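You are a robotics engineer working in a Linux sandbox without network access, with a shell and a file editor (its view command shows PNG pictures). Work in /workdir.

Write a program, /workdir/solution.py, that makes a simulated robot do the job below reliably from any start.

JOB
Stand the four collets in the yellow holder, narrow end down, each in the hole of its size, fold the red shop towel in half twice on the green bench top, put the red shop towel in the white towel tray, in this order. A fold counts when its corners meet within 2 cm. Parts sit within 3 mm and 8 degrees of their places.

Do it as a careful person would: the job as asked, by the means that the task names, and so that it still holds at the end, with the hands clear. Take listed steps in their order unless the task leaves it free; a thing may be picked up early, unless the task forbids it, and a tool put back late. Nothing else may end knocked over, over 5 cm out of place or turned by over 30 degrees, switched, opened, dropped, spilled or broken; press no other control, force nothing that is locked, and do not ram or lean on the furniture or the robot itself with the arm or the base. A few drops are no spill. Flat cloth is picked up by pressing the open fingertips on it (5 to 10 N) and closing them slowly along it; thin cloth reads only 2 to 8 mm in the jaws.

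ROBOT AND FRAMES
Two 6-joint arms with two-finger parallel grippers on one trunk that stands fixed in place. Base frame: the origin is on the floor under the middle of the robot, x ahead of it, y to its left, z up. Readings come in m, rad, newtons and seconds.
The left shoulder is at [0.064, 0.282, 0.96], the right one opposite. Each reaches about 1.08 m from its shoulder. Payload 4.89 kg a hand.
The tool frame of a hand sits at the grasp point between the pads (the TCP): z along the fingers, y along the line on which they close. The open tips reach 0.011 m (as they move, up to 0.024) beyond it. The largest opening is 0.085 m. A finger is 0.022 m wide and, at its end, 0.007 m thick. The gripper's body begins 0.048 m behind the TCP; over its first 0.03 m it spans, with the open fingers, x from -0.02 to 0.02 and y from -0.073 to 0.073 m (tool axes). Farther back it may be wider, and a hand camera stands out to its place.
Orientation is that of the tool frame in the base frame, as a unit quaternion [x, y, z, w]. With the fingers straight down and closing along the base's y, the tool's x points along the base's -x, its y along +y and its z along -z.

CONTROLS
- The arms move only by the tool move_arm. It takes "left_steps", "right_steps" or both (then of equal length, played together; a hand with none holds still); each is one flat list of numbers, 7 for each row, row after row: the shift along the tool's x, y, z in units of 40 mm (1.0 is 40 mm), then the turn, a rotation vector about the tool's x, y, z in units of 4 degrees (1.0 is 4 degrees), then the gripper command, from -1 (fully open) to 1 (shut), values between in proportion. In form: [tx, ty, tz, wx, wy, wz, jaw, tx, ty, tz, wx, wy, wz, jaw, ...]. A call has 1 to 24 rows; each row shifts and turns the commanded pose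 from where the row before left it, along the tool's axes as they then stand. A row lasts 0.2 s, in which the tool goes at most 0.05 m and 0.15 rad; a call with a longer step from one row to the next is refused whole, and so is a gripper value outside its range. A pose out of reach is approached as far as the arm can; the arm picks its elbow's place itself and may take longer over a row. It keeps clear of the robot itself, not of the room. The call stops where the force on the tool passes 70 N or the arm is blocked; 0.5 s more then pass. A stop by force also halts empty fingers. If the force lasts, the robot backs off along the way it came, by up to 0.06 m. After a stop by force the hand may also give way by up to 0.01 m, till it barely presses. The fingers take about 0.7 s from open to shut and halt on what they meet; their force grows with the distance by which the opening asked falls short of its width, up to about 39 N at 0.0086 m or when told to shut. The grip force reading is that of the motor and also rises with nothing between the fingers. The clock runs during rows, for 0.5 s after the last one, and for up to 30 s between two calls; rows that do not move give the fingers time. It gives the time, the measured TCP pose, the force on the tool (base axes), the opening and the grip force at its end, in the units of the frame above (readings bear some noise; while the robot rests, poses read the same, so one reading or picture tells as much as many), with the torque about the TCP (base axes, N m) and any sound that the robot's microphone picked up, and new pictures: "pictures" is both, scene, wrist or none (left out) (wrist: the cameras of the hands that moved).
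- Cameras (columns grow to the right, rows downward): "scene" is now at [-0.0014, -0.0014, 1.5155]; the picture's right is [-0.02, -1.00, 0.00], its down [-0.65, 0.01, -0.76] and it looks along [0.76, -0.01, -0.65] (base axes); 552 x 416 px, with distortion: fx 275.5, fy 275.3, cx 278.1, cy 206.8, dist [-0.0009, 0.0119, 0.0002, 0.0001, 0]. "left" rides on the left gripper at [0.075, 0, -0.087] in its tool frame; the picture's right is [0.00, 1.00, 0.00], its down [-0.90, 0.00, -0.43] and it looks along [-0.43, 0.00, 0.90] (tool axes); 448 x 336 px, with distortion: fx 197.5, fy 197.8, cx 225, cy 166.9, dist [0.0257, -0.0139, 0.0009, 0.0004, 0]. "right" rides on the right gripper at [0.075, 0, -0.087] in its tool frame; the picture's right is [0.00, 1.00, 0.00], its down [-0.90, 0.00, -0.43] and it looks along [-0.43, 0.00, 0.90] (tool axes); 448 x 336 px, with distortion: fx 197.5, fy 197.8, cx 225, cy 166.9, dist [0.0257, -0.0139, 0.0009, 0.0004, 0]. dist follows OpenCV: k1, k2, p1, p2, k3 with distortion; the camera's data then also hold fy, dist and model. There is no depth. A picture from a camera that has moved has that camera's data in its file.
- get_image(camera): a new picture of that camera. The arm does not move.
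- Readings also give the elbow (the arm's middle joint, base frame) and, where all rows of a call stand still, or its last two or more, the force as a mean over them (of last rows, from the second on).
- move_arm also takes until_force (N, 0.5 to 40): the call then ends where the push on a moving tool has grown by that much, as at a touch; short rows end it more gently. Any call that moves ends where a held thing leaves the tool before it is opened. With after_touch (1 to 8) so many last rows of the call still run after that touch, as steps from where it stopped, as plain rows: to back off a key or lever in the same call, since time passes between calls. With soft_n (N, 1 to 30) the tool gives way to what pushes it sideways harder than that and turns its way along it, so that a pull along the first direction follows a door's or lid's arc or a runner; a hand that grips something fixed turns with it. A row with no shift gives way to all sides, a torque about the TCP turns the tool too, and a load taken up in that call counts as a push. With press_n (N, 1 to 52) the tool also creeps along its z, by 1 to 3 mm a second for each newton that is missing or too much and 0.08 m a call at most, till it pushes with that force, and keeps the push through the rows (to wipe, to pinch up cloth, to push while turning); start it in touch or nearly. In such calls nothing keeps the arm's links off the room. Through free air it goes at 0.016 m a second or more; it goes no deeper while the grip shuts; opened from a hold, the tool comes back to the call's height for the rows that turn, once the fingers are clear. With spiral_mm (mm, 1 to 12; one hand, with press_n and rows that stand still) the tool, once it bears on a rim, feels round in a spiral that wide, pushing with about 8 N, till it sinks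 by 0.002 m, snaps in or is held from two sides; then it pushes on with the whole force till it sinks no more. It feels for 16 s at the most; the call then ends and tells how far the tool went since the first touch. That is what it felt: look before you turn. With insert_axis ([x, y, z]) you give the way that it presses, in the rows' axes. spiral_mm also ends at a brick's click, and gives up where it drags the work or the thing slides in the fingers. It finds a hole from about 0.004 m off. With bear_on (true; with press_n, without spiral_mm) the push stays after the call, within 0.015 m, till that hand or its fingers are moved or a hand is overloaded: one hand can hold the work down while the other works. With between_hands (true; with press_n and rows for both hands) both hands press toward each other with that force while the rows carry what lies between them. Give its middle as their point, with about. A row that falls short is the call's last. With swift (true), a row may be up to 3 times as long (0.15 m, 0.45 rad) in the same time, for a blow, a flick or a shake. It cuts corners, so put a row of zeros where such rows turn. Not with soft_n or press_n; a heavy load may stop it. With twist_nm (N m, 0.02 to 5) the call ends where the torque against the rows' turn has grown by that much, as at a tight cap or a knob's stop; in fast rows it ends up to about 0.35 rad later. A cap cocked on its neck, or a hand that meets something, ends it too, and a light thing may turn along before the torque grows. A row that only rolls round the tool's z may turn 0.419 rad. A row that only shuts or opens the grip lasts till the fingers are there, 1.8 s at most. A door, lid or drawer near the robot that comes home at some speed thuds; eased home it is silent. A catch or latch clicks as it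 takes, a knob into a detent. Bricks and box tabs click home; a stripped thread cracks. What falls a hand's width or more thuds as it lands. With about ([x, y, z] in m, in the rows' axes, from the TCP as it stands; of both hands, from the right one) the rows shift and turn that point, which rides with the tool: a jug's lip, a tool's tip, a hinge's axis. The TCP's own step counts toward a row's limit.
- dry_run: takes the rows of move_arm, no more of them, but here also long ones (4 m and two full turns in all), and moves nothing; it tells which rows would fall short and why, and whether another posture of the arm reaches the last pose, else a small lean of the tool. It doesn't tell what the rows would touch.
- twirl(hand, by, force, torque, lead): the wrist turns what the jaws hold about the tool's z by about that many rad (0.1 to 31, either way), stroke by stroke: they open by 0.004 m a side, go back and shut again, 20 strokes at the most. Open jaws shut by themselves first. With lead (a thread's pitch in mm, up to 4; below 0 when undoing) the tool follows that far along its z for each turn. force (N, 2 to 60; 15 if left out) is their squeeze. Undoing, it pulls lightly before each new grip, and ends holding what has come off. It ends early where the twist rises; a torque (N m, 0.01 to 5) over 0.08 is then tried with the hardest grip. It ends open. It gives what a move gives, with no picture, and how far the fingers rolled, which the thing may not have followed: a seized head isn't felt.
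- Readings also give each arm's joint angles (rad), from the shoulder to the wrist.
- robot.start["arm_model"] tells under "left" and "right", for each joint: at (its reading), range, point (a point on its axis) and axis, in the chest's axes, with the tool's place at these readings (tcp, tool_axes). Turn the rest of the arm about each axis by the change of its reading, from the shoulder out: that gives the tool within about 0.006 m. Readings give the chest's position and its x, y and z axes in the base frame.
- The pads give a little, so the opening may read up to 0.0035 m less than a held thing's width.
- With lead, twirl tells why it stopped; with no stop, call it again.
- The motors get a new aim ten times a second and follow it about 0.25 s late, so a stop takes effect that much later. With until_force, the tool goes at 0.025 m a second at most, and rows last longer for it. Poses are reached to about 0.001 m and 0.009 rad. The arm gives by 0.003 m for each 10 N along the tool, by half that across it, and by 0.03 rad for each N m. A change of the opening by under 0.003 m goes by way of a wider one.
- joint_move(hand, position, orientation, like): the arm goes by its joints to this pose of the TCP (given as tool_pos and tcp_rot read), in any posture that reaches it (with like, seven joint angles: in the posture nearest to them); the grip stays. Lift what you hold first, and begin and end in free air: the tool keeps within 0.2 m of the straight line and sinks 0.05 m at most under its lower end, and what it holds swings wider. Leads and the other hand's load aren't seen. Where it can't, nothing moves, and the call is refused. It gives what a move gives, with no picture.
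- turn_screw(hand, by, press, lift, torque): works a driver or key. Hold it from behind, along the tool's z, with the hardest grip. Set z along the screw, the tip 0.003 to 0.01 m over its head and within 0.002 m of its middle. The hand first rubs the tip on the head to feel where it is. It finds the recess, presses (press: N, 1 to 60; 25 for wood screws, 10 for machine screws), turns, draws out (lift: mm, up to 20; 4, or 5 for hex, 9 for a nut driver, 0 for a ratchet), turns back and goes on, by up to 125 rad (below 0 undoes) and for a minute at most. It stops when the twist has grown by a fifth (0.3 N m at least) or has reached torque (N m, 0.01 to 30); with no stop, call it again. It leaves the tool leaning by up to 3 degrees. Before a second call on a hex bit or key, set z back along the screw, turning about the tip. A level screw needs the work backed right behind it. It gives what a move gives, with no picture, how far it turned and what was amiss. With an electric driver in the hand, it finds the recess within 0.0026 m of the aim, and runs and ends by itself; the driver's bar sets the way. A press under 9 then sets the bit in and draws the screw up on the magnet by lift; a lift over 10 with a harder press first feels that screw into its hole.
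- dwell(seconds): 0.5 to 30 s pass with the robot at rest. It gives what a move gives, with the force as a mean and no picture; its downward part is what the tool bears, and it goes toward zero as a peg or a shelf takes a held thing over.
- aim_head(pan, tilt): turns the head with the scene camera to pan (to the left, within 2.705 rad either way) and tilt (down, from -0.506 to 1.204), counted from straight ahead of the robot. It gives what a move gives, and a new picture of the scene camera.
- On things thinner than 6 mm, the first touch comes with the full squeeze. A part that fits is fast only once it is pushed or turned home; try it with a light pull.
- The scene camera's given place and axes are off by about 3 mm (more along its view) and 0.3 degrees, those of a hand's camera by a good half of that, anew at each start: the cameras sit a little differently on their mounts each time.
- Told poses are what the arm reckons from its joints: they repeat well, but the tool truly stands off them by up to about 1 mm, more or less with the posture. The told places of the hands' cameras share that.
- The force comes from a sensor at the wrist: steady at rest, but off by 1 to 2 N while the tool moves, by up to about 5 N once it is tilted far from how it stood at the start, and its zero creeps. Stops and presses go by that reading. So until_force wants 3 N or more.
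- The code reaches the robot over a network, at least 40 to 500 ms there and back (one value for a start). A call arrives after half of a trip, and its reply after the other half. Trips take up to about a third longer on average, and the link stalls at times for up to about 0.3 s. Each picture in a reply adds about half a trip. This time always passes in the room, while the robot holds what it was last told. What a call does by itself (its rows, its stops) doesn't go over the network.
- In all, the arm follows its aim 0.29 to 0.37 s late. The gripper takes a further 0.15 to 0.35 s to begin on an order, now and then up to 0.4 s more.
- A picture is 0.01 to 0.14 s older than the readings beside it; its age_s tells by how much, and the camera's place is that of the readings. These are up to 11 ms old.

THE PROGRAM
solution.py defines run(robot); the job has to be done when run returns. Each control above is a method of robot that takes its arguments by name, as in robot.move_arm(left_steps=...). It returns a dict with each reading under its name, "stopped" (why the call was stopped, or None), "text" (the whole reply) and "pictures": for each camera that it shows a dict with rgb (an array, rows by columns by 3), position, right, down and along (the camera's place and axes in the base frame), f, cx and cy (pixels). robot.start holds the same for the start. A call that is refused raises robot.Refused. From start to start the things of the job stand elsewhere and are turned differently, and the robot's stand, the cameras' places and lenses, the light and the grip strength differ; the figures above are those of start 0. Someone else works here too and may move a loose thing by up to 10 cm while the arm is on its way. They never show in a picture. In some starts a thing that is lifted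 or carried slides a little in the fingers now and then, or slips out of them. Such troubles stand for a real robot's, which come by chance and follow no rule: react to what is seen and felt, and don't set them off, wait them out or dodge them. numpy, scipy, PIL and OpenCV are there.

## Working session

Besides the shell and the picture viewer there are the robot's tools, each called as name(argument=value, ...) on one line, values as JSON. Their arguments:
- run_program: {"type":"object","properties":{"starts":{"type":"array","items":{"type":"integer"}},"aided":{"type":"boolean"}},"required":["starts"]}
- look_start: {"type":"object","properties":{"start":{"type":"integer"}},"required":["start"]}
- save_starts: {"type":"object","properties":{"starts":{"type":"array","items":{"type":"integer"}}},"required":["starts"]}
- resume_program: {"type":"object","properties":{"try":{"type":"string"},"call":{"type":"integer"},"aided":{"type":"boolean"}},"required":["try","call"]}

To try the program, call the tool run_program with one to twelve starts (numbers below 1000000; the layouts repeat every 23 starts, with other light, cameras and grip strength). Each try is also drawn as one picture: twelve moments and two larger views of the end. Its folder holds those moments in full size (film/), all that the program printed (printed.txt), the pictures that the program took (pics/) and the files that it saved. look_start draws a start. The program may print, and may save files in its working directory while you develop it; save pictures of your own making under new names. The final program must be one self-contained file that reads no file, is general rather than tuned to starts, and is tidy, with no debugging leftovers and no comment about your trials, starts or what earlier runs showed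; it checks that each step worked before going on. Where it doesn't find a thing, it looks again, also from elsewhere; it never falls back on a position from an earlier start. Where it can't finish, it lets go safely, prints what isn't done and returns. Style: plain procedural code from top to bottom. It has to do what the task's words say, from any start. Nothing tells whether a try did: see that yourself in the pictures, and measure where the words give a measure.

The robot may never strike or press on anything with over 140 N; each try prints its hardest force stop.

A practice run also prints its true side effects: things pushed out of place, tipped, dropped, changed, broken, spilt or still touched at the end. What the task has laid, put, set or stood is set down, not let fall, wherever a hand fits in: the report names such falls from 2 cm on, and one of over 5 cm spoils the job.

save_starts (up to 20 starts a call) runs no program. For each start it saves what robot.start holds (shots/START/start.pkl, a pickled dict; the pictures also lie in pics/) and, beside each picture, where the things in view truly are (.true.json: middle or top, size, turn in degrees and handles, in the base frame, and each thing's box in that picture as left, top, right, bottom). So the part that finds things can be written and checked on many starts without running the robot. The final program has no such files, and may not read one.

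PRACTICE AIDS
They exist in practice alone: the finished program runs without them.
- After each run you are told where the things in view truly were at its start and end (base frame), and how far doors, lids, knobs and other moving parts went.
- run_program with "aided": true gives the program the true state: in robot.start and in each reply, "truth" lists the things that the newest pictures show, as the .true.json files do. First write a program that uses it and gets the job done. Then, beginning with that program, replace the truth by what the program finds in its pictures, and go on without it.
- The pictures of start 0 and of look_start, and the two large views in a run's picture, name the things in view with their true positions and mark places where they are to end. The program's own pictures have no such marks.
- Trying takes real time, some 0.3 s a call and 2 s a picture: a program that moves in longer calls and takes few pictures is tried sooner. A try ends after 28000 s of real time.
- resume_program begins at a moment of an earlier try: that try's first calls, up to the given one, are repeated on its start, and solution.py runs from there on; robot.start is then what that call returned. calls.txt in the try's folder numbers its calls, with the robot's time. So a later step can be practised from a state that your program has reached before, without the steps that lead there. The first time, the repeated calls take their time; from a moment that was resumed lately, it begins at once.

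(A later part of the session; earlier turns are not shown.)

```bash
cd /workdir && cat dev/m_vision.py dev/m_parts.py dev/m_survey.py
```

```text
# ---------------------------------------------------------------- pictures

def project(pic, points):
    rel = np.asarray(points, float) - pic["position"]
    depth = np.maximum(rel @ pic["along"], 1e-3)
    x, y = rel @ pic["right"] / depth, rel @ pic["down"] / depth
    k1, k2, p1, p2, k3 = pic["dist"]
    r2 = np.minimum(x * x + y * y, 2.6)
    gain = 1 + r2 * (k1 + r2 * (k2 + r2 * k3))
    u = x * gain + 2 * p1 * x * y + p2 * (r2 + 2 * x * x)
    v = y * gain + p1 * (r2 + 2 * y * y) + 2 * p2 * x * y
    pixels = np.stack([pic["cx"] + pic["f"] * u, pic["cy"] + pic["fy"] * v], -1)
    return np.where((x * x + y * y < 9)[..., None], pixels, -1000.0)


def rays(pic, pixels):
    lens = np.array([[pic["f"], 0, pic["cx"]], [0, pic["fy"], pic["cy"]], [0, 0, 1]])
    flat = cv2.undistortPoints(np.asarray(pixels, float).reshape(-1, 1, 2), lens, np.asarray(pic["dist"], float))
    return flat[:, 0] @ np.array([pic["right"], pic["down"]]) + pic["along"]


def on_plane(pic, pixels, z):
    ways = rays(pic, pixels)
    return (pic["position"] + ways * ((z - pic["position"][2]) / np.minimum(ways[:, 2:], -1e-3)))[:, :2]


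def sample(pic, points, image=None):
    """What the picture (or an image of its size) shows at a 2-d array of points in the room."""
    image = pic["rgb"] if image is None else image
    return cv2.remap(np.asarray(image, np.float32), project(pic, points).astype(np.float32), None, cv2.INTER_LINEAR)


def past_fingers(pic):
    """The pixels of a hand's camera that its own wide-open fingers leave free."""
    outline = np.array([[-1.3, 0.45], [-0.78, 0.36], [-0.64, 0.33], [-0.45, 0.1], [-0.31, 0.1], [-0.3, 0.3],
                        [-0.42, 0.6], [0, 0.6], [0, 1], [-1.3, 1]])
    free = np.ones(pic["rgb"].shape[:2], np.uint8)
    for side in (1, -1):
        cv2.fillPoly(free, [(outline * [side, 1] * pic["f"] + [pic["cx"], pic["cy"]]).astype(np.int32)], 0)
    return free


def chart_points(z):
    rows, cols = np.mgrid[:CHART_SHAPE[0], :CHART_SHAPE[1]]
    return np.dstack([CHART_CORNER[0] - rows * CELL, CHART_CORNER[1] - cols * CELL, np.full(rows.shape, z)])


def to_cells(xy):
    return ((CHART_CORNER - np.asarray(xy)[..., :2]) / CELL)[..., ::-1]


def from_cells(cells):
    return CHART_CORNER - np.asarray(cells, float)[..., ::-1] * CELL


def chart(pic, z, hand_camera=True):
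    """The picture as seen from straight above on the level z, and where it shows that level."""
    pixels = project(pic, chart_points(z)).astype(np.float32)
    free = past_fingers(pic) if hand_camera else np.ones(pic["rgb"].shape[:2])
    both = cv2.remap(np.dstack([pic["rgb"], free]).astype(np.float32), pixels, None, cv2.INTER_LINEAR)
    return both[..., :3], both[..., 3] > 0.99


def shares(rgb):
    rgb = np.asarray(rgb, np.float32)
    return np.moveaxis(rgb / (rgb.sum(-1, keepdims=True) + 20), -1, 0)


def is_red(rgb):
    r, g, b = shares(rgb)
    return (r - g > 0.065) & (g - b < 0.04 + 0.3 * (r - g))


def is_yellow(rgb):
    r, g, b = shares(rgb)
    return (b < 0.72 * g) & (r > 0.88 * g) & (r < 1.4 * g) & (g > 0.3)


def is_green(rgb):
    r, g, b = shares(rgb)
    return (g - r > 0.025) & (g - b > 0.01) & (2 * g - r - b > 0.09)


def bare_cells(pic, z):
    """Where a hand's camera sees the bench through the level z; the fingers mirror its green, but darkly."""
    colours, seen = chart(pic, z)
    green = is_green(pic["rgb"])
    plain = np.percentile(pic["rgb"][green][:, 1], 80) if green.any() else 255
    return is_green(colours) & seen & (colours[..., 1] > 0.6 * plain)


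def disc(radius):
    size = 2 * int(round(radius / CELL)) + 1
    return cv2.getStructuringElement(cv2.MORPH_ELLIPSE, (size, size))


def largest_patch(mask):
    labels, count = ndimage.label(mask)
    if count == 0:
        return np.zeros(mask.shape, bool)
    return ndimage.binary_fill_holes(labels == 1 + np.argmax(np.bincount(labels.ravel())[1:]))


def cells_of(mask):
    return from_cells(np.argwhere(mask)[:, ::-1])



# ---------------------------------------------------------------- seeing collets and holder

def lattice(half, step):
    marks = np.arange(-half, half + step / 2, step)
    return np.array([[x, y, 0] for x in marks for y in marks])


def rim_steps(pic, image, centres, radius):
    """For each centre, how much brighter the image is just outside a level circle than inside, all round."""
    soft = np.clip(np.linalg.norm(centres[0] - pic["position"]) / pic["f"], 0.001, 0.002)
    outer, inner = (sample(pic, centres[:, None] + (radius + side) * ALL_ROUND, image) for side in (soft, -soft))
    return outer - inner


def whiteness(pic):
    if "whiteness" not in pic:
        pic["whiteness"] = np.log(pic["rgb"].min(2) + np.float32(25))
    return pic["whiteness"]


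def fit_face(pic, kind, top, half=0.003, bright=True):
    """Score and place of the best match, near the top given, of a collet's dark bore and its bright face."""
    image = whiteness(pic)
    for grid in (lattice(half, 0.001), lattice(0.001, 0.0002)):
        bore = rim_steps(pic, image, top + grid, COLLETS[kind]["bore"] / 2)
        face = -rim_steps(pic, image, top + grid, COLLETS[kind]["face"] / 2)
        inside, outside = (steps.mean(1) - 0.7 * steps.std(1) for steps in (bore, face))
        scores = np.minimum(inside + outside, 5 * np.minimum(inside, outside)) if bright else inside
        top = top + grid[np.argmax(scores)]
    return scores.max(), top


def bore_near(pic, kind, top, half):
    """Where the collet's bore is, or None. Right under the hand its face mirrors the hand and is not bright."""
    score, found = fit_face(pic, kind, top, half, bright=False)
    face = found + (COLLETS[kind]["bore"] + COLLETS[kind]["face"]) / 4 * ALL_ROUND
    yellow = is_yellow(sample(pic, face[None])).mean()
    note(" bore", kind, float(score), found - top, yellow)
    return found if score > 0.33 and yellow < 0.4 else None


def standing_collets(pic):
    """Score, kind and top of each collet that the picture shows upright on the bench."""
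    image = whiteness(pic)
    pits = np.max([cv2.GaussianBlur(image, (0, 0), 1.6 * s) - cv2.GaussianBlur(image, (0, 0), s)
                   for s in (1.2, 2, 3.2, 5, 8)], 0) * past_fingers(pic)
    spots = np.argwhere((pits == ndimage.maximum_filter(pits, 9)) & (pits > 0.05))
    found = []
    for row, col in sorted(spots, key=lambda spot: -pits[tuple(spot)])[:25]:
        fits = []
        for kind, collet in COLLETS.items():
            z = state["bench"] + collet["length"]
            score, top = fit_face(pic, kind, np.r_[on_plane(pic, [col, row], z)[0], z])
            fits.append((score, kind, top))
        found.append(max(fits, key=lambda fit: fit[0]))
    return sorted([fit for fit in found if fit[0] > 0.25], key=lambda fit: -fit[0])


def holes_in(pic, centres):
    """Middle and radius of the holder's four round holes among the places given, the smallest first."""
    image, radii = np.log(pic["rgb"].sum(2) + 60.0), np.arange(0.008, 0.021, 0.0005)
    scores = np.array([np.percentile(rim_steps(pic, image, centres, radius), 20, 1) for radius in radii])
    holes = []
    for _ in COLLETS:
        size, index = np.unravel_index(np.argmax(scores), scores.shape)
        if scores[size, index] < 0.02:
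            return None
        near = centres[index] + lattice(0.0014, 0.0002)
        fine = radii[size] + np.arange(-4, 5) * 0.0002
        fits = np.array([np.sqrt(np.maximum(rim_steps(pic, image, near, radius), 0)).mean(1) for radius in fine])
        best = np.unravel_index(np.argmax(fits), fits.shape)
        holes.append(np.r_[near[best[1]], fine[best[0]]])
        scores[:, np.linalg.norm(centres - centres[index], axis=1) < 0.025] = 0
    return np.array(sorted(holes, key=lambda hole: hole[3]))


def steel_share(pic):
    """From 0 to 1, how near each pixel's hue is to plain grey, judged against the bench's green."""
    rgb = cv2.GaussianBlur(pic["rgb"].astype(np.float32), (0, 0), 0.7) + 8
    tint = np.log(rgb[..., ::2] / rgb[..., 1:2])
    grey = np.median(tint[is_green(rgb)], 0) + [0.24, 0.18]
    return np.clip(1.5 - np.linalg.norm(tint - grey, axis=2) / 0.18, 0, 1).astype(np.float32)


def collet_skin(kind):
    """Points and area-sized normals over a collet whose wide end points along z."""
    radius, length, face = (COLLETS[kind][key] * part for key, part in (("width", 0.5), ("length", 1), ("face", 0.5)))
    narrow = radius - 0.1 * length
    corners = [(0, 0), (narrow, 0), (radius, 0.68), (radius, 0.76), (radius, 0.84), (face, 1), (0, 1)]
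    rings = np.vstack([np.linspace(a, b, count, endpoint=False)
                       for a, b, count in zip(corners, corners[1:], (3, 7, 1, 1, 2, 3))] + corners[-1:])
    rings = (rings - [0, 0.5]) * [1, length]
    middles, steps = (rings[1:] + rings[:-1]) / 2, np.diff(rings, axis=0)
    ways = heading(np.arange(20) * np.pi / 10).T
    points = np.array([[*(r * way), z] for r, z in middles for way in ways])
    normals = np.array([[*(r * dz * way), -r * dr] for (r, _), (dr, dz) in zip(middles, steps) for way in ways])
    return points, normals * np.pi / 10 / (2 * radius * length)


def fit_collet(pics, kind, start):
    """Score, middle and axis (towards the wide end) of a collet in any attitude, from several pictures."""
    points, normals = collet_skin(kind)
    groove = abs(points[:, 2] / COLLETS[kind]["length"] - 0.22) < 0.01
    bore = np.linalg.norm(points[:, :2], axis=1) < COLLETS[kind]["bore"] / 2
    lines = [cv2.morphologyEx(whiteness(pic), cv2.MORPH_BLACKHAT, np.ones((5, 5))) for pic in pics]
    layers = [np.dstack([steel_share(pic), cv2.GaussianBlur(dark, (0, 0), 0.8)]) for pic, dark in zip(pics, lines)]

    def placed(values):
        return start + 0.01 * values[:3], Rotation.from_euler("yz", values[3:]).as_matrix()

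    def misfit(values):
        middle, rot = placed(values)
        there, out, total = middle + points @ rot.T, normals @ rot.T, 0
        for pic, layer in zip(pics, layers):
            sight = unit(pic["position"] - middle)
            shown = np.maximum(out @ sight, 0)
            skyward = np.clip(0.5 + 3 * (2 * shown * out[:, 2] / (out * out).sum(1) - sight[2]), 0, 1)
            steel, dark = sample(pic, there[None], layer)[0].T
            total += (shown * ~bore) @ (skyward * (steel - skyward / 2))
            total += 4 * shown[groove] @ (2 * dark - np.roll(dark, 20) - np.roll(dark, -20))[groove]
        return -total / len(pics)

    def refined(values, calls):
        simplex = values + 0.3 * np.vstack([np.zeros(5), np.eye(5)])
        return optimize.minimize(misfit, values, method="Nelder-Mead", options={"initial_simplex": simplex, "maxfev": calls})

    rough = [refined(np.array([0, 0, 0, tilt, turn]), 50) for tilt in (0.6, 1.5, 2.4) for turn in np.arange(8) * np.pi / 4]
    best = min((refined(fit.x, 200) for fit in sorted(rough, key=lambda fit: fit.fun)[:6]), key=lambda fit: fit.fun)
    middle, rot = placed(best.x)
    return -best.fun, middle, rot[:, 2]


def steel_spots(pic):
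    """Places on the bench where the picture shows steel that is none of the known collets, the largest first."""
    points = chart_points(state["bench"] + 0.025)
    steel = sample(pic, points, steel_share(pic) * past_fingers(pic)) > 0.6
    steel &= state["top"] & (points[..., 0] > state["front"] + 0.02) & (outside_box(state["tray"], points) > 0.02)
    steel &= outside_box(state["holder"], points) < 0.36
    labels, _ = ndimage.label(cv2.morphologyEx(ndimage.binary_fill_holes(steel).astype(np.uint8), cv2.MORPH_OPEN, disc(0.003)))
    areas = np.bincount(labels.ravel()) * CELL ** 2
    spots = [points[labels == k].mean(0) for k in np.argsort(-areas) if 0.0001 < areas[k] < 0.004]
    return [spot for spot in spots if all(
        np.linalg.norm(np.cross(middle + 0.4 * COLLETS[kind]["length"] * abs(axis[2]) * UP - spot, unit(spot - pic["position"])))
        > 0.5 * COLLETS[kind]["width"] for kind, (middle, axis) in state["collets"].items())]


# ---------------------------------------------------------------- the bench and what stands on it

def hull_of(mask):
    hull = np.zeros(mask.shape, np.uint8)
    if mask.any():
        cv2.fillConvexPoly(hull, cv2.convexHull(cv2.findNonZero(mask.astype(np.uint8))), 1)
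    return hull


def box_around(points, height):
    """Middle, long axis and half sizes of the smallest box round the points."""
    corners = cv2.boxPoints(cv2.minAreaRect(points.astype(np.float32))).astype(float)
    sides = sorted((corners[1] - corners[0], corners[2] - corners[1]), key=np.linalg.norm, reverse=True)
    return {"middle": corners.mean(0), "axis": unit(sides[0]) * (1 if sides[0][0] > 0 else -1), "height": height,
            "half": np.linalg.norm(sides, axis=1) / 2}


def box_points(box, step, inset=0.0):
    """A grid over the box's top, and which of its points lie on the rim."""
    a, b = np.meshgrid(*(np.linspace(inset - half, half - inset, int(2 * (half - inset) / step) + 2) for half in box["half"]))
    flat = box["middle"] + np.outer(a, box["axis"]) + np.outer(b, across(box["axis"]))
    rim = (abs(a) > a.max() - 1e-6) | (abs(b) > b.max() - 1e-6)
    return np.c_[flat, np.full(len(flat), state["bench"] + box["height"])], rim.ravel()


def outside_box(box, points):
    """How far the points lie outside the box, seen from above; less than zero inside."""
    over = abs((np.asarray(points)[..., :2] - box["middle"]) @ np.c_[box["axis"], across(box["axis"])]) - box["half"]
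    return np.linalg.norm(np.maximum(over, 0), axis=-1) + np.minimum(over.max(-1), 0)


def solid_patch(mask):
    return largest_patch(cv2.morphologyEx(largest_patch(mask).astype(np.uint8), cv2.MORPH_OPEN, disc(0.012)))


def read_scene(pic):
    """The bench's front, the holder, the tray and the towel's middle, as far as the head's picture shows them."""
    colours, seen = chart(pic, state["bench"] + TRAY_HEIGHT, False)
    green = is_green(colours) & seen
    if green.sum() < 5000:
        return {}
    plain = np.median(colours[green], 0)
    green = solid_patch(green & (colours[..., 1] > 0.75 * plain[1]))
    bench = (hull_of(green) > 0) & seen
    bright = (colours[..., ::2] > 1.3 * plain[::2]).all(2)
    yellow = is_yellow(colours)
    holder, tray, towel = (cells_of(solid_patch(mask & bench))
                           for mask in (yellow, bright & ~yellow & ~is_green(colours), is_red(colours) & ~bright))
    found = {"front": np.percentile(cells_of(green)[:, 0], 1) + 0.02, "top": bench, "bare": green} if green.any() else {}
    if len(holder) * CELL ** 2 > 0.008:
        found["holder"] = box_around(holder, HOLDER_HEIGHT)
    if len(tray) * CELL ** 2 > 0.04:
        found["tray"] = box_around(tray, TRAY_HEIGHT)
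    if len(towel):
        found["towel"] = towel.mean(0)
    return found


def look_round(*wanted):
    """With the arms out of the way, the head looks until it has seen the things named."""
    park(HANDS)
    found = {}
    for pan, tilt in ((0, 0.72), (-0.4, 0.7), (0.4, 0.7), (0, 0.95)):
        state["reading"] = state["robot"].aim_head(pan=pan, tilt=tilt)
        found = {**read_scene(state["reading"]["pictures"]["scene"]), **found}
        if all(name in found for name in wanted):
            state.update({name: found[name] for name in wanted})
            return
    raise Stuck("cannot see the " + ", the ".join(name for name in wanted if name not in found))


def note_obstacles(but=None):
    """Balls along the rims of holder and tray and over the collets."""
    balls = []
    for name in ("holder", "tray"):
        points, rim = box_points(state[name], 0.008, 0.004)
        balls += [np.r_[point - 0.004 * UP, 0.004] for point in points[rim]]
    for kind, (middle, axis) in state["collets"].items():
        radius, length = COLLETS[kind]["width"] / 2, COLLETS[kind]["length"]
        balls += [np.r_[middle + part * length * axis, radius] for part in (0.25, -0.1) if kind != but]
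    state["obstacles"] = np.array(balls)


def eye_pose(hand, xy, height, yaw):
    """A pose whose fingers point at the place from so high above the bench."""
    q = within_reach(hand, pose(xy, state["bench"] + height, yaw=yaw))
    return within_reach(hand, shifted(q, -0.5 * height * q[3:5]))


def measure_bench():
    """Touches the bench beside the holder for its height and looks at its front edge from close by."""
    y = state["holder"]["middle"][1] - 0.15
    go("left", eye_pose("left", (state["front"], y), 0.12, -np.pi / 2), width=OPEN, rest=1)
    pic = picture("left")
    colours, seen = chart(pic, state["bench"])
    room = cv2.distanceTransform((is_green(cv2.GaussianBlur(colours, (0, 0), 1)) & seen).astype(np.uint8), cv2.DIST_L2, 3)
    room[chart_points(0)[..., 0] > state["front"] + 0.15] = 0
    spot = pose(cells_of(room == room.max())[0], state["bench"], yaw=-np.pi / 2)
    go("left", shifted(spot, 0.1 * UP), shifted(spot, 0.04 * UP), width=0.02, rest=1)
    if not go("left", shifted(spot, -0.04 * UP), step=0.0025, until_force=4):
        raise Stuck("cannot feel the bench")
    note("touch", where("left"), force("left"))
    state["bench"] = where("left")[2] + tip_shortfall(0.02)
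    go("left", shifted(where("left"), 0.1 * UP))
    xs = state["front"] + np.arange(-0.06, 0.06, 0.0005)
    strip = sample(pic, np.array([[[x, y + dy, state["bench"]] for x in xs] for dy in np.arange(0, 0.1, 0.002)]))
    r, g, b = np.median(shares(strip), 1)
    state["front"] = xs[np.argmax(ndimage.gaussian_filter1d(2 * g - r - b, 4, order=1))]


def measure_holes():
    """Looks at the holes from opposite sides; half of what the views differ by is the camera's error."""
    holder = state["holder"]
    if "holes" in state: return  # DEBUG
    centres, _ = box_points(holder, 0.0015, 0.01)
    for height in (0.065, 0.08, 0.1):
        views = []
        for turn in (-np.pi / 2, np.pi / 2):
            go("left", eye_pose("left", holder["middle"], HOLDER_HEIGHT + height, bearing(holder["axis"]) + turn),
               width=OPEN, rest=1)
            pic = picture("left")
            views.append(holes_in(pic, centres))
        note("holes", [v is not None and (v[0, :2], v[3, :2]) for v in views])
        if all(view is not None for view in views) and abs(views[0] - views[1]).max() < 0.015:
            state["holes"] = dict(zip(COLLETS, np.mean(views, 0)[:, :3]))
            first, last = state["holes"]["tiny"][:2], state["holes"]["large"][:2]
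            holder.update(middle=(first + last) / 2, axis=unit(last - first) * np.sign((last - first) @ holder["axis"]))
            correct_camera("left", pic, (views[1] - views[0]).mean(0)[:3] / 2)
            return
    raise Stuck("cannot see the holder's four holes")


def tray_from_above(pic, tray):
    """The tray's box by its far and its long sides, or None; its near side may show against the floor."""
    colours, seen = chart(pic, state["bench"] + TRAY_HEIGHT)
    seen &= chart_points(0)[..., 0] > state["front"] + 0.025
    off = outside_box(tray, chart_points(0))
    zones = seen & (off < -0.04), seen & (off > 0.02) & (off < 0.04)
    if not all(zone.any() for zone in zones):
        return None
    tint = np.log((colours[..., 0] + 10) / (colours[..., 1] + 10))
    inner, outer = (np.median(tint[zone]) for zone in zones)
    white = seen & (off < 0.025) & (abs(tint - inner) < 0.6 * (inner - outer))
    points = cells_of(solid_patch(cv2.morphologyEx(white.astype(np.uint8), cv2.MORPH_CLOSE, disc(0.006))))
    box = box_around(points, TRAY_HEIGHT) if len(points) else None
    if box is None or (abs(box["half"] - TRAY_HALF) > [0.015, 0.005]).any():
        return None
    return {**box, "middle": box["middle"] + box["axis"] * (box["half"] - TRAY_HALF)[0], "half": TRAY_HALF}


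def measure_tray():
    """Takes the tray's place, and the right camera's error, from two opposite views above it."""
    tray, views = state["tray"], []
    for turn in (-np.pi / 2, np.pi / 2):
        go("right", eye_pose("right", tray["middle"], 0.24, bearing(tray["axis"]) + turn), width=OPEN, rest=1)
        pic = picture("right")
        views.append(tray_from_above(pic, tray))
    note("tray", [view and view["middle"] for view in views])
    if all(view is not None for view in views):
        tray.update({key: (views[0][key] + views[1][key]) / 2 for key in tray})
        if np.linalg.norm(views[1]["middle"] - views[0]["middle"]) < 0.012:
            correct_camera("right", pic, np.r_[views[1]["middle"] - views[0]["middle"], 0] / 2)
    low = box_points(tray, 0.02)[0][:, 1].max()
    high = box_points(state["holder"], 0.02)[0][:, 1].min()
    spare = max((high - low) / 2 - 0.215, 0)
    state["lane"] = (low + high) / 2 + np.clip(-(low + high) / 2, -spare, spare)
    note_obstacles()


def follow_tray():
    """With the right hand above it, puts the tray's box where both cameras show bench all round and none inside."""
    tray = state["tray"]
    way = unit(tray["middle"] - [0.75, state["lane"] + 0.1])
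    go("left", within_reach("left", pose(tray["middle"] - 0.33 * way, state["bench"] + 0.25, 0.6 * way, bearing(way))),
       width=OPEN, rest=1)
    green = np.any([bare_cells(picture(hand), state["bench"] + TRAY_HEIGHT) for hand in HANDS], 0).astype(np.float32)
    far = np.linalg.norm(chart_points(0)[..., :2] - tray["middle"], axis=2) > 0.13
    around = tray["middle"] - np.moveaxis(np.mgrid[-140:141, -140:141], 0, -1) * CELL
    fits = []
    for turn in np.radians(np.arange(-30, 31, 3)):
        axis = heading(bearing(tray["axis"]) + turn)
        off = outside_box({**tray, "axis": axis}, around)
        score = cv2.filter2D(green, -1, ((off > 0) & (off < 0.015)) - 3.0 * (off < 0))
        score[far] = -np.inf
        fits.append((score.max(), cells_of(score == score.max())[0], axis))
    _, middle, axis = max(fits, key=lambda fit: fit[0])
    note("follow", middle - tray["middle"], bearing(axis) - bearing(tray["axis"]), _)
    if np.linalg.norm(middle - tray["middle"]) > 0.012 or axis @ tray["axis"] < 0.99:
        tray.update(middle=middle, axis=axis)
        note_obstacles()


def survey():
    look_round("front", "top", "bare", "holder", "tray", "towel")
    measure_bench()
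    measure_tray()
    park(["right"])
```

```bash
cd /workdir && cat dev/m_collets.py dev/m_outline.py dev/dbg.py dev/e19.py mk.sh S.sh cr.sh L.sh; cat dev/ferr.py
```

```text
# ---------------------------------------------------------------- step 1: the collets
# A collet's place is its middle and its axis, which points to the wide end. A hold on it is the
# slant of the fingers against that axis, the point on the axis that they cross, and how far past it they reach.

def upright(kind, top):
    return top - COLLETS[kind]["length"] / 2 * UP, UP


def seat_top(kind):
    return np.r_[state["holes"][kind][:2], state["bench"] + HOLE_FLOOR + COLLETS[kind]["length"]]


def is_seated(pic, kind):
    top = bore_near(pic, kind, seat_top(kind), 0.005)
    return top is not None and np.linalg.norm(top - seat_top(kind)) < 0.003


def standing_top(pics, kind, spot):
    """The top of such a collet standing near the spot, at the height on which the pictures agree, or None."""
    level = state["bench"] + COLLETS[kind]["length"]
    bores = [bore_near(pic, kind, np.r_[spot[:2], level], 0.025) for pic in pics]
    if any(bore is None for bore in bores):
        return None
    tops = min((np.array([np.r_[on_plane(pic, project(pic, bore), z)[0], z] for pic, bore in zip(pics, bores)])
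                for z in level + np.arange(0, 0.03, 0.002)), key=lambda tops: tops.std(0).sum())
    return tops.mean(0) if tops.std(0).sum() < 0.003 else None


def inspect_spot(kinds, spot):
    """Looks at the spot from three sides and notes which of the collets is there and how it lies."""
    pics = []
    for yaw in (-2.1, 0, 2.1):
        go("left", eye_pose("left", spot, 0.1, yaw), width=OPEN, rest=1)
        pics.append(picture("left"))
    for kind in kinds:
        top = standing_top(pics, kind, spot)
        if top is not None:
            state["collets"][kind] = upright(kind, top)
            return
    fits = {kind: fit_collet(pics, kind, spot - 0.005 * UP) for kind in kinds}
    kind = max(kinds, key=lambda kind: fits[kind][0] * COLLETS[kind]["width"] * COLLETS[kind]["length"])
    note(" fit", kind, float(fits[kind][0]), fits)
    if fits[kind][0] > 0.18:
        state["collets"][kind] = fits[kind][1:]


def search_collets(kinds):
    """Sweeps the left hand's camera over the bench round the holder until the collets named are seen."""
    known = state["collets"]
    for offset in itertools.product((0.03, 0.18, -0.1), (0.14, -0.02, 0.28, -0.16, -0.3)):
        q = eye_pose("left", state["holder"]["middle"] + offset, 0.2, -np.pi / 2)
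        if not reaches("left", q):
            continue
        go("left", q, width=OPEN, rest=1)
        pic = picture("left")
        for _, kind, top in standing_collets(pic):
            if kind in kinds and kind not in known and outside_box(state["holder"], top) > -0.003:
                known[kind] = upright(kind, top)
        for spot in steel_spots(pic)[:3]:
            strayed = [kind for kind in COLLETS if kind in state["met"] and kind not in known]
            if strayed:
                inspect_spot(strayed, spot)
        state["met"] |= set(known)
        if all(kind in known for kind in kinds):
            return True
    state["met"] |= set(kinds)
    return False


def droop(axis, yaw):
    """The lean that fingers have at this yaw when they point along a collet towards its narrow end."""
    return bearing([axis[2], -axis[:2] @ heading(yaw)])


def holding(place, yaw, hold):
    (middle, axis), (slant, point, past) = place, hold
    q = pose(middle, middle[2], wrap(slant + droop(axis, yaw)) * heading(yaw), yaw)
    return shifted(q, point * axis + past * axes(q)[:, 2])


def grip_cost(q, width):
    lean = np.linalg.norm(q[3:5])
    if lean > 1.3 or not reaches("left", shifted(q, 0.07 * UP)) or not reaches("left", q) or headroom("left", q) < 0.003:
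        return np.inf
    return 200 * max(0.012 - finger_room(q, width, state["obstacles"]), 0) + lean + lean ** 2 + 0.1 * abs(q[5])


def ways_to_pick(kind):
    """Cost, yaw and hold of each way to take the collet as it lies, the best first."""
    (middle, axis), length = state["collets"][kind], COLLETS[kind]["length"]
    point = 0.25 * length * (axis[2] > -0.8)
    yaws = YAWS if abs(axis[2]) > 0.95 else [np.clip(bearing(way * axis), -2.75, 2.75) for way in (1, -1)]
    ways = []
    for yaw, lean in itertools.product(yaws, np.arange(-11, 9) * 0.1):
        if axis[2] > 0.95:
            room = 0.75 * length + HOLE_FLOOR - HOLDER_HEIGHT - 0.0025
        else:
            room = middle[2] + point * axis[2] - state["bench"] - 0.001
        past = min((room - 0.011 * abs(np.sin(lean))) / np.cos(lean), 0.013)
        hold = (lean - droop(axis, yaw), point, past)
        cost = grip_cost(holding((middle, axis), yaw, hold), COLLETS[kind]["width"] + 0.016)
        if past > 0.002 and cost < np.inf:
            ways.append((cost, yaw, hold))
    return sorted(ways)


def best_way_to_set(kind, place, hold):
    poses = [holding(place, yaw, hold) for yaw in YAWS]
    return min(((grip_cost(q, COLLETS[kind]["width"] + 0.008), q) for q in poses), key=lambda way: way[0])


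def holds_collet(kind):
    return 0.7 < opening("left") / COLLETS[kind]["width"] < 1.12


def release_collet(kind):
    set_jaws(["left"], COLLETS[kind]["width"] + 0.008, rest=2)
    q = where("left")
    back = shifted(q, -0.025 * axes(q)[:, 2] + 0.005 * UP)
    go("left", back, step=0.015)
    go("left", pose(back, max(back[2] + 0.04, state["bench"] + 0.09), back[3:5], back[5]), width=OPEN, rest=1)


def pick_collet(kind, yaw, hold):
    """Grips the collet, a standing one after two close looks; tells whether it is held."""
    (middle, axis), collet = state["collets"][kind], COLLETS[kind]
    stands = abs(axis[2]) > 0.95
    q = holding((middle, axis), yaw, hold)
    go("left", shifted(q, 0.075 * UP), width=OPEN, rest=1)
    if stands:
        top = bore_near(picture("left"), kind, middle + collet["length"] / 2 * UP, 0.012)
        if top is None:
            return False
        q = holding((upright(kind, top)[0], axis), yaw, hold)
    go("left", shifted(q, 0.032 * UP), step=0.015, width=collet["width"] + 0.016, rest=1)
    if not stands or bore_near(picture("left"), kind, top, 0.003) is not None:
        go("left", q, step=0.005, until_force=5)
        if where("left")[2] - q[2] < hold[2] + 0.002:
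            set_jaws(["left"], collet["width"] + 0.002)
            squeeze(["left"])
            note(" grip", opening("left"), state["reading"]["left_grip_force"], force("left"))
            if holds_collet(kind):
                return True
    release_collet(kind)
    return False


def carry_collet(kind, q, above):
    """Takes the held collet low and round the others to so far above the pose; tells whether it is still held."""
    here = where("left")
    lift = HOLDER_HEIGHT + 0.008
    others = np.array([[*middle[:2], 0.55 * COLLETS[other]["length"]] for other, (middle, _) in state["collets"].items()
                       if other != kind] + [[*hole[:2], 0] for other, hole in state["holes"].items() if other != kind])
    routes = []
    for via in (here[:2] + q[:2]) / 2 + lattice(0.2, 0.02)[:, :2]:
        path = np.vstack([np.linspace(here[:2], via, 30), np.linspace(via, q[:2], 30)])
        gaps = np.linalg.norm(path[:, None] - others[:, :2], axis=2) - others[:, 2] - COLLETS[kind]["width"] / 2
        tight = (gaps.min(0) < np.minimum(0.012, gaps[[0, -1]].min(0) - 0.001)).any() or via[0] < state["front"] + 0.04
        routes.append((np.linalg.norm(np.diff(path, axis=0), axis=1).sum() + tight, tight, tuple(via)))
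    _, tight, via = min(routes)
    if tight or np.linalg.norm(q[3:5]) > 0.7:
        lift += 0.032
    level = max(here[2] + lift, q[2] + above)
    middle = pose(via, level, ((here + q) / 2)[3:5], (here[5] + q[5]) / 2)
    go("left", shifted(here, (level - here[2]) * UP), within_reach("left", middle), shifted(q, (level - q[2]) * UP),
       shifted(q, above * UP), step=0.02, rest=1)
    return holds_collet(kind) and np.linalg.norm(where("left")[:2] - q[:2]) < 0.003


def seat_collet(kind):
    """Takes the upright collet and lowers it into its hole; gives its new place where that is known."""
    ways = ways_to_pick(kind)
    if not ways:
        raise Stuck(f"cannot reach the {kind} collet")
    _, yaw, hold = ways[0]
    note("pick", kind, state["collets"][kind][0], ways[0])
    if not pick_collet(kind, yaw, hold):
        return None
    if opening("left") < 0.91 * COLLETS[kind]["width"]:
        release_collet(kind)
        return state["collets"][kind][0], -UP
    seat = upright(kind, seat_top(kind))
    _, q = best_way_to_set(kind, seat, hold)
    arrived = carry_collet(kind, q, HOLDER_HEIGHT - HOLE_FLOOR + 0.008)
    if arrived:
        go("left", shifted(q, -0.006 * UP), step=0.003, until_force=5)
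        note(" down", where("left") - q, force("left"), opening("left"))
        if where("left")[2] > q[2] + 0.008 and holds_collet(kind):
            go("left", where("left"), rest=2, press_n=8, spiral_mm=6, insert_axis=(axes(q).T @ -UP).tolist())
            note(" spiral", where("left") - q, force("left"))
    release_collet(kind)
    return seat if arrived and is_seated(picture("left"), kind) else None


def right_collet(kind):
    """Stands a fallen collet up on a bare part of the bench; one that is upside down is first laid on its side."""
    spots = cells_of(cv2.erode(state["bare"].astype(np.uint8), disc(0.07)))[::40]
    room = np.linalg.norm(spots[:, None] - state["obstacles"][:, :2], axis=2).min(1)
    spot = spots[np.argmin(np.linalg.norm(spots - state["holder"]["middle"] - [0, 0.2], axis=1) - 3 * np.minimum(room, 0.12))]
    skin, _ = collet_skin(kind)
    plans = []
    for (cost, yaw, hold), tilt, turn in itertools.product(ways_to_pick(kind)[:200], (0, 1.45, -1.45, 2.1, -2.1), YAWS[::2]):
        rot = Rotation.from_euler("yz", [tilt, turn]).as_matrix()
        place = (np.r_[spot, state["bench"] - (skin @ rot[2]).min()], rot[:, 2])
        q = holding(place, turn, hold)
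        plans.append((cost + grip_cost(q, COLLETS[kind]["width"] + 0.008) + 4 * min(abs(tilt), 1.5), yaw, hold, tuple(q)))
    cost, yaw, hold, q = min(plans, default=[np.inf] * 4)
    note("right", kind, state["collets"][kind], cost, yaw, hold, np.array(q))
    if cost == np.inf:
        raise Stuck(f"cannot get hold of the fallen {kind} collet")
    if pick_collet(kind, yaw, hold):
        if carry_collet(kind, np.array(q), 0.02):
            go("left", shifted(np.array(q), -0.008 * UP), step=0.003, until_force=4)
        release_collet(kind)


def stand_collets():
    known = state["collets"]
    measure_holes()
    search_collets(COLLETS)
    waiting = list(COLLETS)
    for _ in range(24):
        kind = waiting[0]
        if kind not in known and not search_collets([kind]):
            raise Stuck(f"cannot find the {kind} collet")
        note_obstacles(but=kind)
        place = seat_collet(kind) if known[kind][1][2] > 0.95 else right_collet(kind)
        del known[kind]
        if place is not None:
            known[kind] = place
            if place[1][2] > 0:
                waiting.remove(kind)
        if not waiting:
            go("left", eye_pose("left", state["holder"]["middle"], 0.12, -np.pi / 2), rest=1)
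            pic = picture("left")
            waiting = [kind for kind in COLLETS if not is_seated(pic, kind)]
            for kind in waiting:
                del known[kind]
        if not waiting:
            return
    raise Stuck("the collets do not stay in their holes")

# ---------------------------------------------------------------- the towel's outline

def outline_of(mask):
    """The patch's rim, anticlockwise from above, as points one millimetre apart."""
    fine = cv2.resize(cv2.GaussianBlur(mask.astype(np.float32), (0, 0), 0.7), None, fx=3, fy=3) > 0.42
    rim = max(cv2.findContours(fine.astype(np.uint8), cv2.RETR_EXTERNAL, cv2.CHAIN_APPROX_NONE)[0], key=len)
    rim = ndimage.gaussian_filter1d(from_cells((rim[:, 0] - 1) / 3), 2, axis=0, mode="wrap")
    if cv2.contourArea(rim.astype(np.float32), oriented=True) < 0:
        rim = rim[::-1]
    run = np.r_[0, np.cumsum(np.linalg.norm(np.diff(rim, axis=0), axis=1))]
    marks = np.arange(0, run[-1], 0.001)
    return np.stack([np.interp(marks, run, rim[:, k]) for k in (0, 1)], -1)


def line_through(points):
    """Middle, direction (first to last) and scatter of the best line through the points."""
    middle = points.mean(0)
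    _, spread, ways = np.linalg.svd(points - middle, full_matrices=False)
    return middle, ways[0] * np.sign(ways[0] @ (points[-1] - points[0])), spread[1] / np.sqrt(len(points))


def corner_at(rim, index, arm=45):
    (a, u, rough_a), (b, v, rough_b) = (line_through(rim.take(index + way * np.arange(6, arm), 0, mode="wrap"))
                                         for way in (1, -1))
    inward = unit(u + v)
    near = rim.take(index + np.arange(-12, 13), 0, mode="wrap")
    meet = a + u * (across(v) @ (b - a)) / (across(v) @ u + 1e-9)
    blunt = np.min((near - meet) @ inward)
    return {"index": index, "tip": meet + inward * (blunt - 0.002), "inward": inward, "blunt": abs(blunt),
            "angle": np.arccos(np.clip(u @ v, -1, 1)), "rough": rough_a + rough_b}


def corners_of(rim, arm=45):
    """The sharp outward bends of the rim, each with a doubt that is low for a flat square corner."""
    ahead, behind = np.roll(rim, -25, 0) - rim, np.roll(rim, 25, 0) - rim
    angle = np.arctan2(ahead[:, 0] * behind[:, 1] - ahead[:, 1] * behind[:, 0], (ahead * behind).sum(1)) % (2 * np.pi)
    peaks = np.flatnonzero((angle == ndimage.minimum_filter1d(angle, 51, mode="wrap")) & (angle < 2.5))
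    found = [corner_at(rim, index, arm) for index in peaks]
    for corner in found:
        corner["doubt"] = (abs(corner["angle"] - np.pi / 2) / 0.2 + corner["rough"] / 0.001
                           + max(corner["blunt"] - 0.002, 0) / 0.003)
    return [corner for corner in found if np.linalg.norm(corner["tip"] - rim[corner["index"]]) < 0.02]


import time, json, re, pickle
np.set_printoptions(precision=3, suppress=True, linewidth=200)
def log(*a):
    with open("log.txt","a") as f: print("%.0f"%state["reading"]["time"],*a,file=f)
def note(*a): log(re.sub(r'np.float\d\d|array|[(),]','',re.sub(r'(\.\d{4})\d+',r'\1',' '.join(map(str,a)))))
class Counting:
    def __init__(s,r): s.r=r; s.n=0; s.start=r.start; s.Refused=r.Refused
    def __getattr__(s,k):
        def f(**a):
            s.n+=1; out=getattr(s.r,k)(**a)
            state.setdefault("T",{}).update({x["name"]:x for x in out.get("truth",[])})
            return out
        return f
def begin(robot, saved=None):
    state.update(bench=0.74, pinched=[], folds=0, dragged=False, met=set(), collets={}); state["camera error"]={}
    if saved: state.update(pickle.load(open(saved,"rb")))
    state.update(robot=Counting(robot), reading=robot.start)
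    if "left_tool_pos" not in robot.start: dwell(0.5)
    state["jaws"] = {h: (opening(h) if opening(h) > 0.012 else 0) for h in HANDS}
def keep(tag):
    pickle.dump({k:v for k,v in state.items() if k not in ("robot","reading")},open(f"state_{tag}.pkl","wb"))
def true_corners():
    t=state.get("T",{}).get("red shop towel")
    return np.array(t["own_corners"]) if t else np.zeros((4,3))
def mism(C):
    D=np.linalg.norm(C[:,None]-C,axis=2)*1000
    return "d "+" ".join("%.0f"%D[i,j] for i,j in((0,3),(1,2),(0,1),(2,3),(0,2),(1,3)))
def mm(C): return " ".join("%.0f,%.0f,%.0f"%tuple(1000*(c-[0,0,0.74])) for c in C)
CROPS=[]
def snap(tag,*cams,size=1):
    for cam in cams:
        im=np.asarray(picture(cam)["rgb"])[:,:,::-1]
        if size==0: continue
        im=cv2.resize(im[130:250,145:305] if size==1 else im,(240,180),interpolation=cv2.INTER_CUBIC if size==1 else cv2.INTER_AREA)
        cv2.putText(im,"%.0f %s"%(state["reading"]["time"],tag),(2,12),0,0.45,(255,0,255),1); CROPS.append(im)
        c=CROPS+[CROPS[0]*0]*(-len(CROPS)%8)
        cv2.imwrite("crops.png",np.vstack([np.hstack(c[i:i+8]) for i in range(0,len(c),8)]))
    C=true_corners(); log("   T",tag,mm(C),mism(C))
VIEWS=[0]
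def show_view(view,pics):
    C=true_corners(); VIEWS[0]+=1; tag="%02d"%VIEWS[0]
    ims=[chart(p,0.742) for p in pics]
    left=(chart_points(0)[...,1]>state["towel"][1])&ims[0][1]|~ims[1][1]
    im=np.ascontiguousarray(np.where(left[...,None],ims[0][0],ims[1][0]).astype(np.uint8))
    P=lambda xy:tuple(np.round(to_cells(xy)).astype(int).tolist())
    for k in view["corners"]:
        if k["doubt"]<8: cv2.putText(im,"%.1f"%k["doubt"],P(k["tip"]-0.015*k["inward"]+[0,0.015]),0,0.4,(0,0,0),1)
    for k,c in enumerate(C): cv2.circle(im,P(c),2,(0,0,255),-1)
    a=to_cells([1.14,(state["lane"] if abs(state["lane"]-state["towel"][1])<0.15 else state["towel"][1])+0.27]).astype(int)
    cv2.imwrite(f"ov_{tag}.png",im[a[1]:a[1]+380,a[0]:a[0]+360,::-1]); keep(tag)
    log("VIEW",tag,"call",state["robot"].n,"area %.2f"%(view["mask"].sum()*CELL**2/SHORT/LONG),(2000*view["box"]["half"]).round(),mm(C),mism(C))
_play=play
def play(tracks, widths, **o):
    r=_play(tracks, widths, **o)
    off={h:np.linalg.norm((where(h)-t[-1])[:3]) for h,t in tracks.items()}
    if (r and "until_force" not in o) or (not r and max(off.values())>0.006 and "press_n" not in o): note("  !!",r and r[:75],[round(v,3) for v in off.values()],[where(h) for h in tracks],"gap %.3f"%gap_between({h:where(h) for h in HANDS}))
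    return r
def shot(tag):
    snap(tag,"right",size=2)
    pic=picture("left"); q=where("right"); u,v=project(pic,(np.r_[state["tray"]["middle"],0.74]+q[:3])/2).astype(int)
    u=np.clip(u,100,448-100); v=np.clip(v,75,336-75)
    im=cv2.resize(np.asarray(pic["rgb"])[v-75:v+75,u-100:u+100,::-1][::-1,::-1],(240,180),interpolation=cv2.INTER_CUBIC); CROPS.append(im)
    c=CROPS+[CROPS[0]*0]*(-len(CROPS)%8)
    cv2.imwrite("crops.png",np.vstack([np.hstack(c[i:i+8]) for i in range(0,len(c),8)]))
def run(robot):
    global VARIANT
    begin(robot); k=int(round(robot.start["left_tool_pos"][0]*1e4))%len(VARIANTS); VARIANT=VARIANTS[k]; log("X var",k)
    try:
        survey(); note("lane",state["lane"],state["front"],state["bench"])
        if COLLETS_TOO: stand_collets()
        else: measure_holes(); search_collets(COLLETS)
        note_obstacles()
        fold_and_stow_towel(); log("DONE")
    except Stuck as e: log("STUCK",e)
cd /workdir/dev; cat m_motion.py m_vision.py m_parts.py m_survey.py m_collets.py m_outline.py m_cloth.py dbg.py "$@" > ../solution.py; python3 -m py_compile ../solution.py
# S.sh dir : one-line-per-event digest
python3 - "$@" <<'P'
import re,sys,glob
for a in sys.argv[1:]:
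  for d in sorted(glob.glob(f'/workdir/runs/{a}' if '_' in a else f'/workdir/runs/{a}*'),key=lambda d:int(d.split('start')[-1])):
    out=[]
    for l in open(d+'/log.txt'):
        w=l.split(); t=w[0]; k=w[1] if len(w)>1 else ''
        m=re.search(r' d ([\d ]+)$',l.strip()); D=list(map(int,m.group(1).split())) if m else None
        dd='' if not D or max(D)==0 else (f'{max(D)}' if max(D)<130 else f'{D[0]},{D[1]}' if max(D[:2])<70 else '')
        if k=='VIEW': out.append(f'V{w[2]}@{w[4]}'+(f'({dd})' if dd else ''))
        elif k=='T' and w[2] in('free','jaws','hang','half','down') and dd and not (w[2]=='down' and max(D)>130): out.append(f'{w[2]}({dd})')
        elif k=='pinch': out.append('pinch'+w[2][0]+'%.1f/%.0f'%(1000*float(w[-2]),float(w[-1])))
        elif k=='folded?': n=[float(x) for x in re.findall(r'-?\d*\.\d*',l)]; out.append('[%.0f %.0f %.2f%s]'%(n[0]*1000,n[1]*1000,n[2],''.join(' %.3g'%x for x in n[3:])))
        elif k=='!!': out.append(f'!!{t}:'+('slip' if 'left the tool' in l else 'short'+re.search(r'\[.*?\]',l).group(0) if 'None' in l else l[l.index('!!')+3:][:70]))
        elif k in('STUCK','DONE','bare','follow','spiral','right','X'): out.append(re.sub(r'\s+',' ',' '.join(w[1:]))[:(12 if k=='right' else 60)])
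    print(d.split('/')[-1],' '.join(out),'t',t)
P
# cr.sh dirs... : stack their crops
python3 - "$@" <<'P'
import cv2,numpy as np,sys,glob
cv2.imwrite('/workdir/v/a.png',np.vstack([cv2.imread(f) for a in sys.argv[1:] for f in sorted(glob.glob(f'/workdir/runs/{a}/crops.png' if '_' in a else f'/workdir/runs/{a}*/crops.png'))]))
P
d=${1:-$(ls -d /workdir/runs/* | tail -1)}; echo $d; sed 's/np.float64//g;s/array//g;s/ top 0.*open [0-9.]*//;s/\b0\././g;s/, /,/g' $d/log.txt | awk '{k=$0; sub(/^[0-9]+ /,"",k); if(!(k in seen)) print; seen[k]=1}' | cut -c1-${2:-200}
import re,sys,glob,numpy as np
np.set_printoptions(linewidth=200)
def C(l): return np.array([list(map(int,x.split(','))) for x in re.findall(r'-?\d+,-?\d+,-?\d+',l)])
rows={0:[],1:[]}
for a in sys.argv[1:]:
  for d in sorted(glob.glob(f'/workdir/runs/{a}*')):
    last={}; var=''
    for l in open(d+'/log.txt'):
        w=l.split()
        if w[1:3]==['X','var']: var=w[3]
        if w[1]=='lane': lane=1000*float(w[2])
        if w[1]=='T':
            last[w[2]]=C(l)
            if w[2]=='free' and 'target' in last:
                J,T,D,F=(last[k] for k in('jaws','target','down','free')); del last['target']
                held=np.argsort(-T[:,2])[:2]; low=np.argsort(-T[:,2])[2:]; held=held[np.argsort(-T[held,1])]; low=low[np.argsort(-T[low,1])]
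                two=abs(T[held[0],1]-T[held[1],1])<100
                f=lambda v:','.join('%d'%x for x in np.ravel(v))
                rows[int(two)].append(f"v{var} {d.split('start')[-1]:3s} jawsx {f(J[held,0])} y {f(J[held,1]-lane)} | low moved {f(F[low,:2]-T[low,:2])} z {f(T[low,2])} | down {f(D[held,:2]-D[low,:2])} | free {f(F[held,:2]-F[low,:2])} z {f(F[held,2])}")
for k in rows: print('\n'.join(sorted(rows[k]))); print()
```

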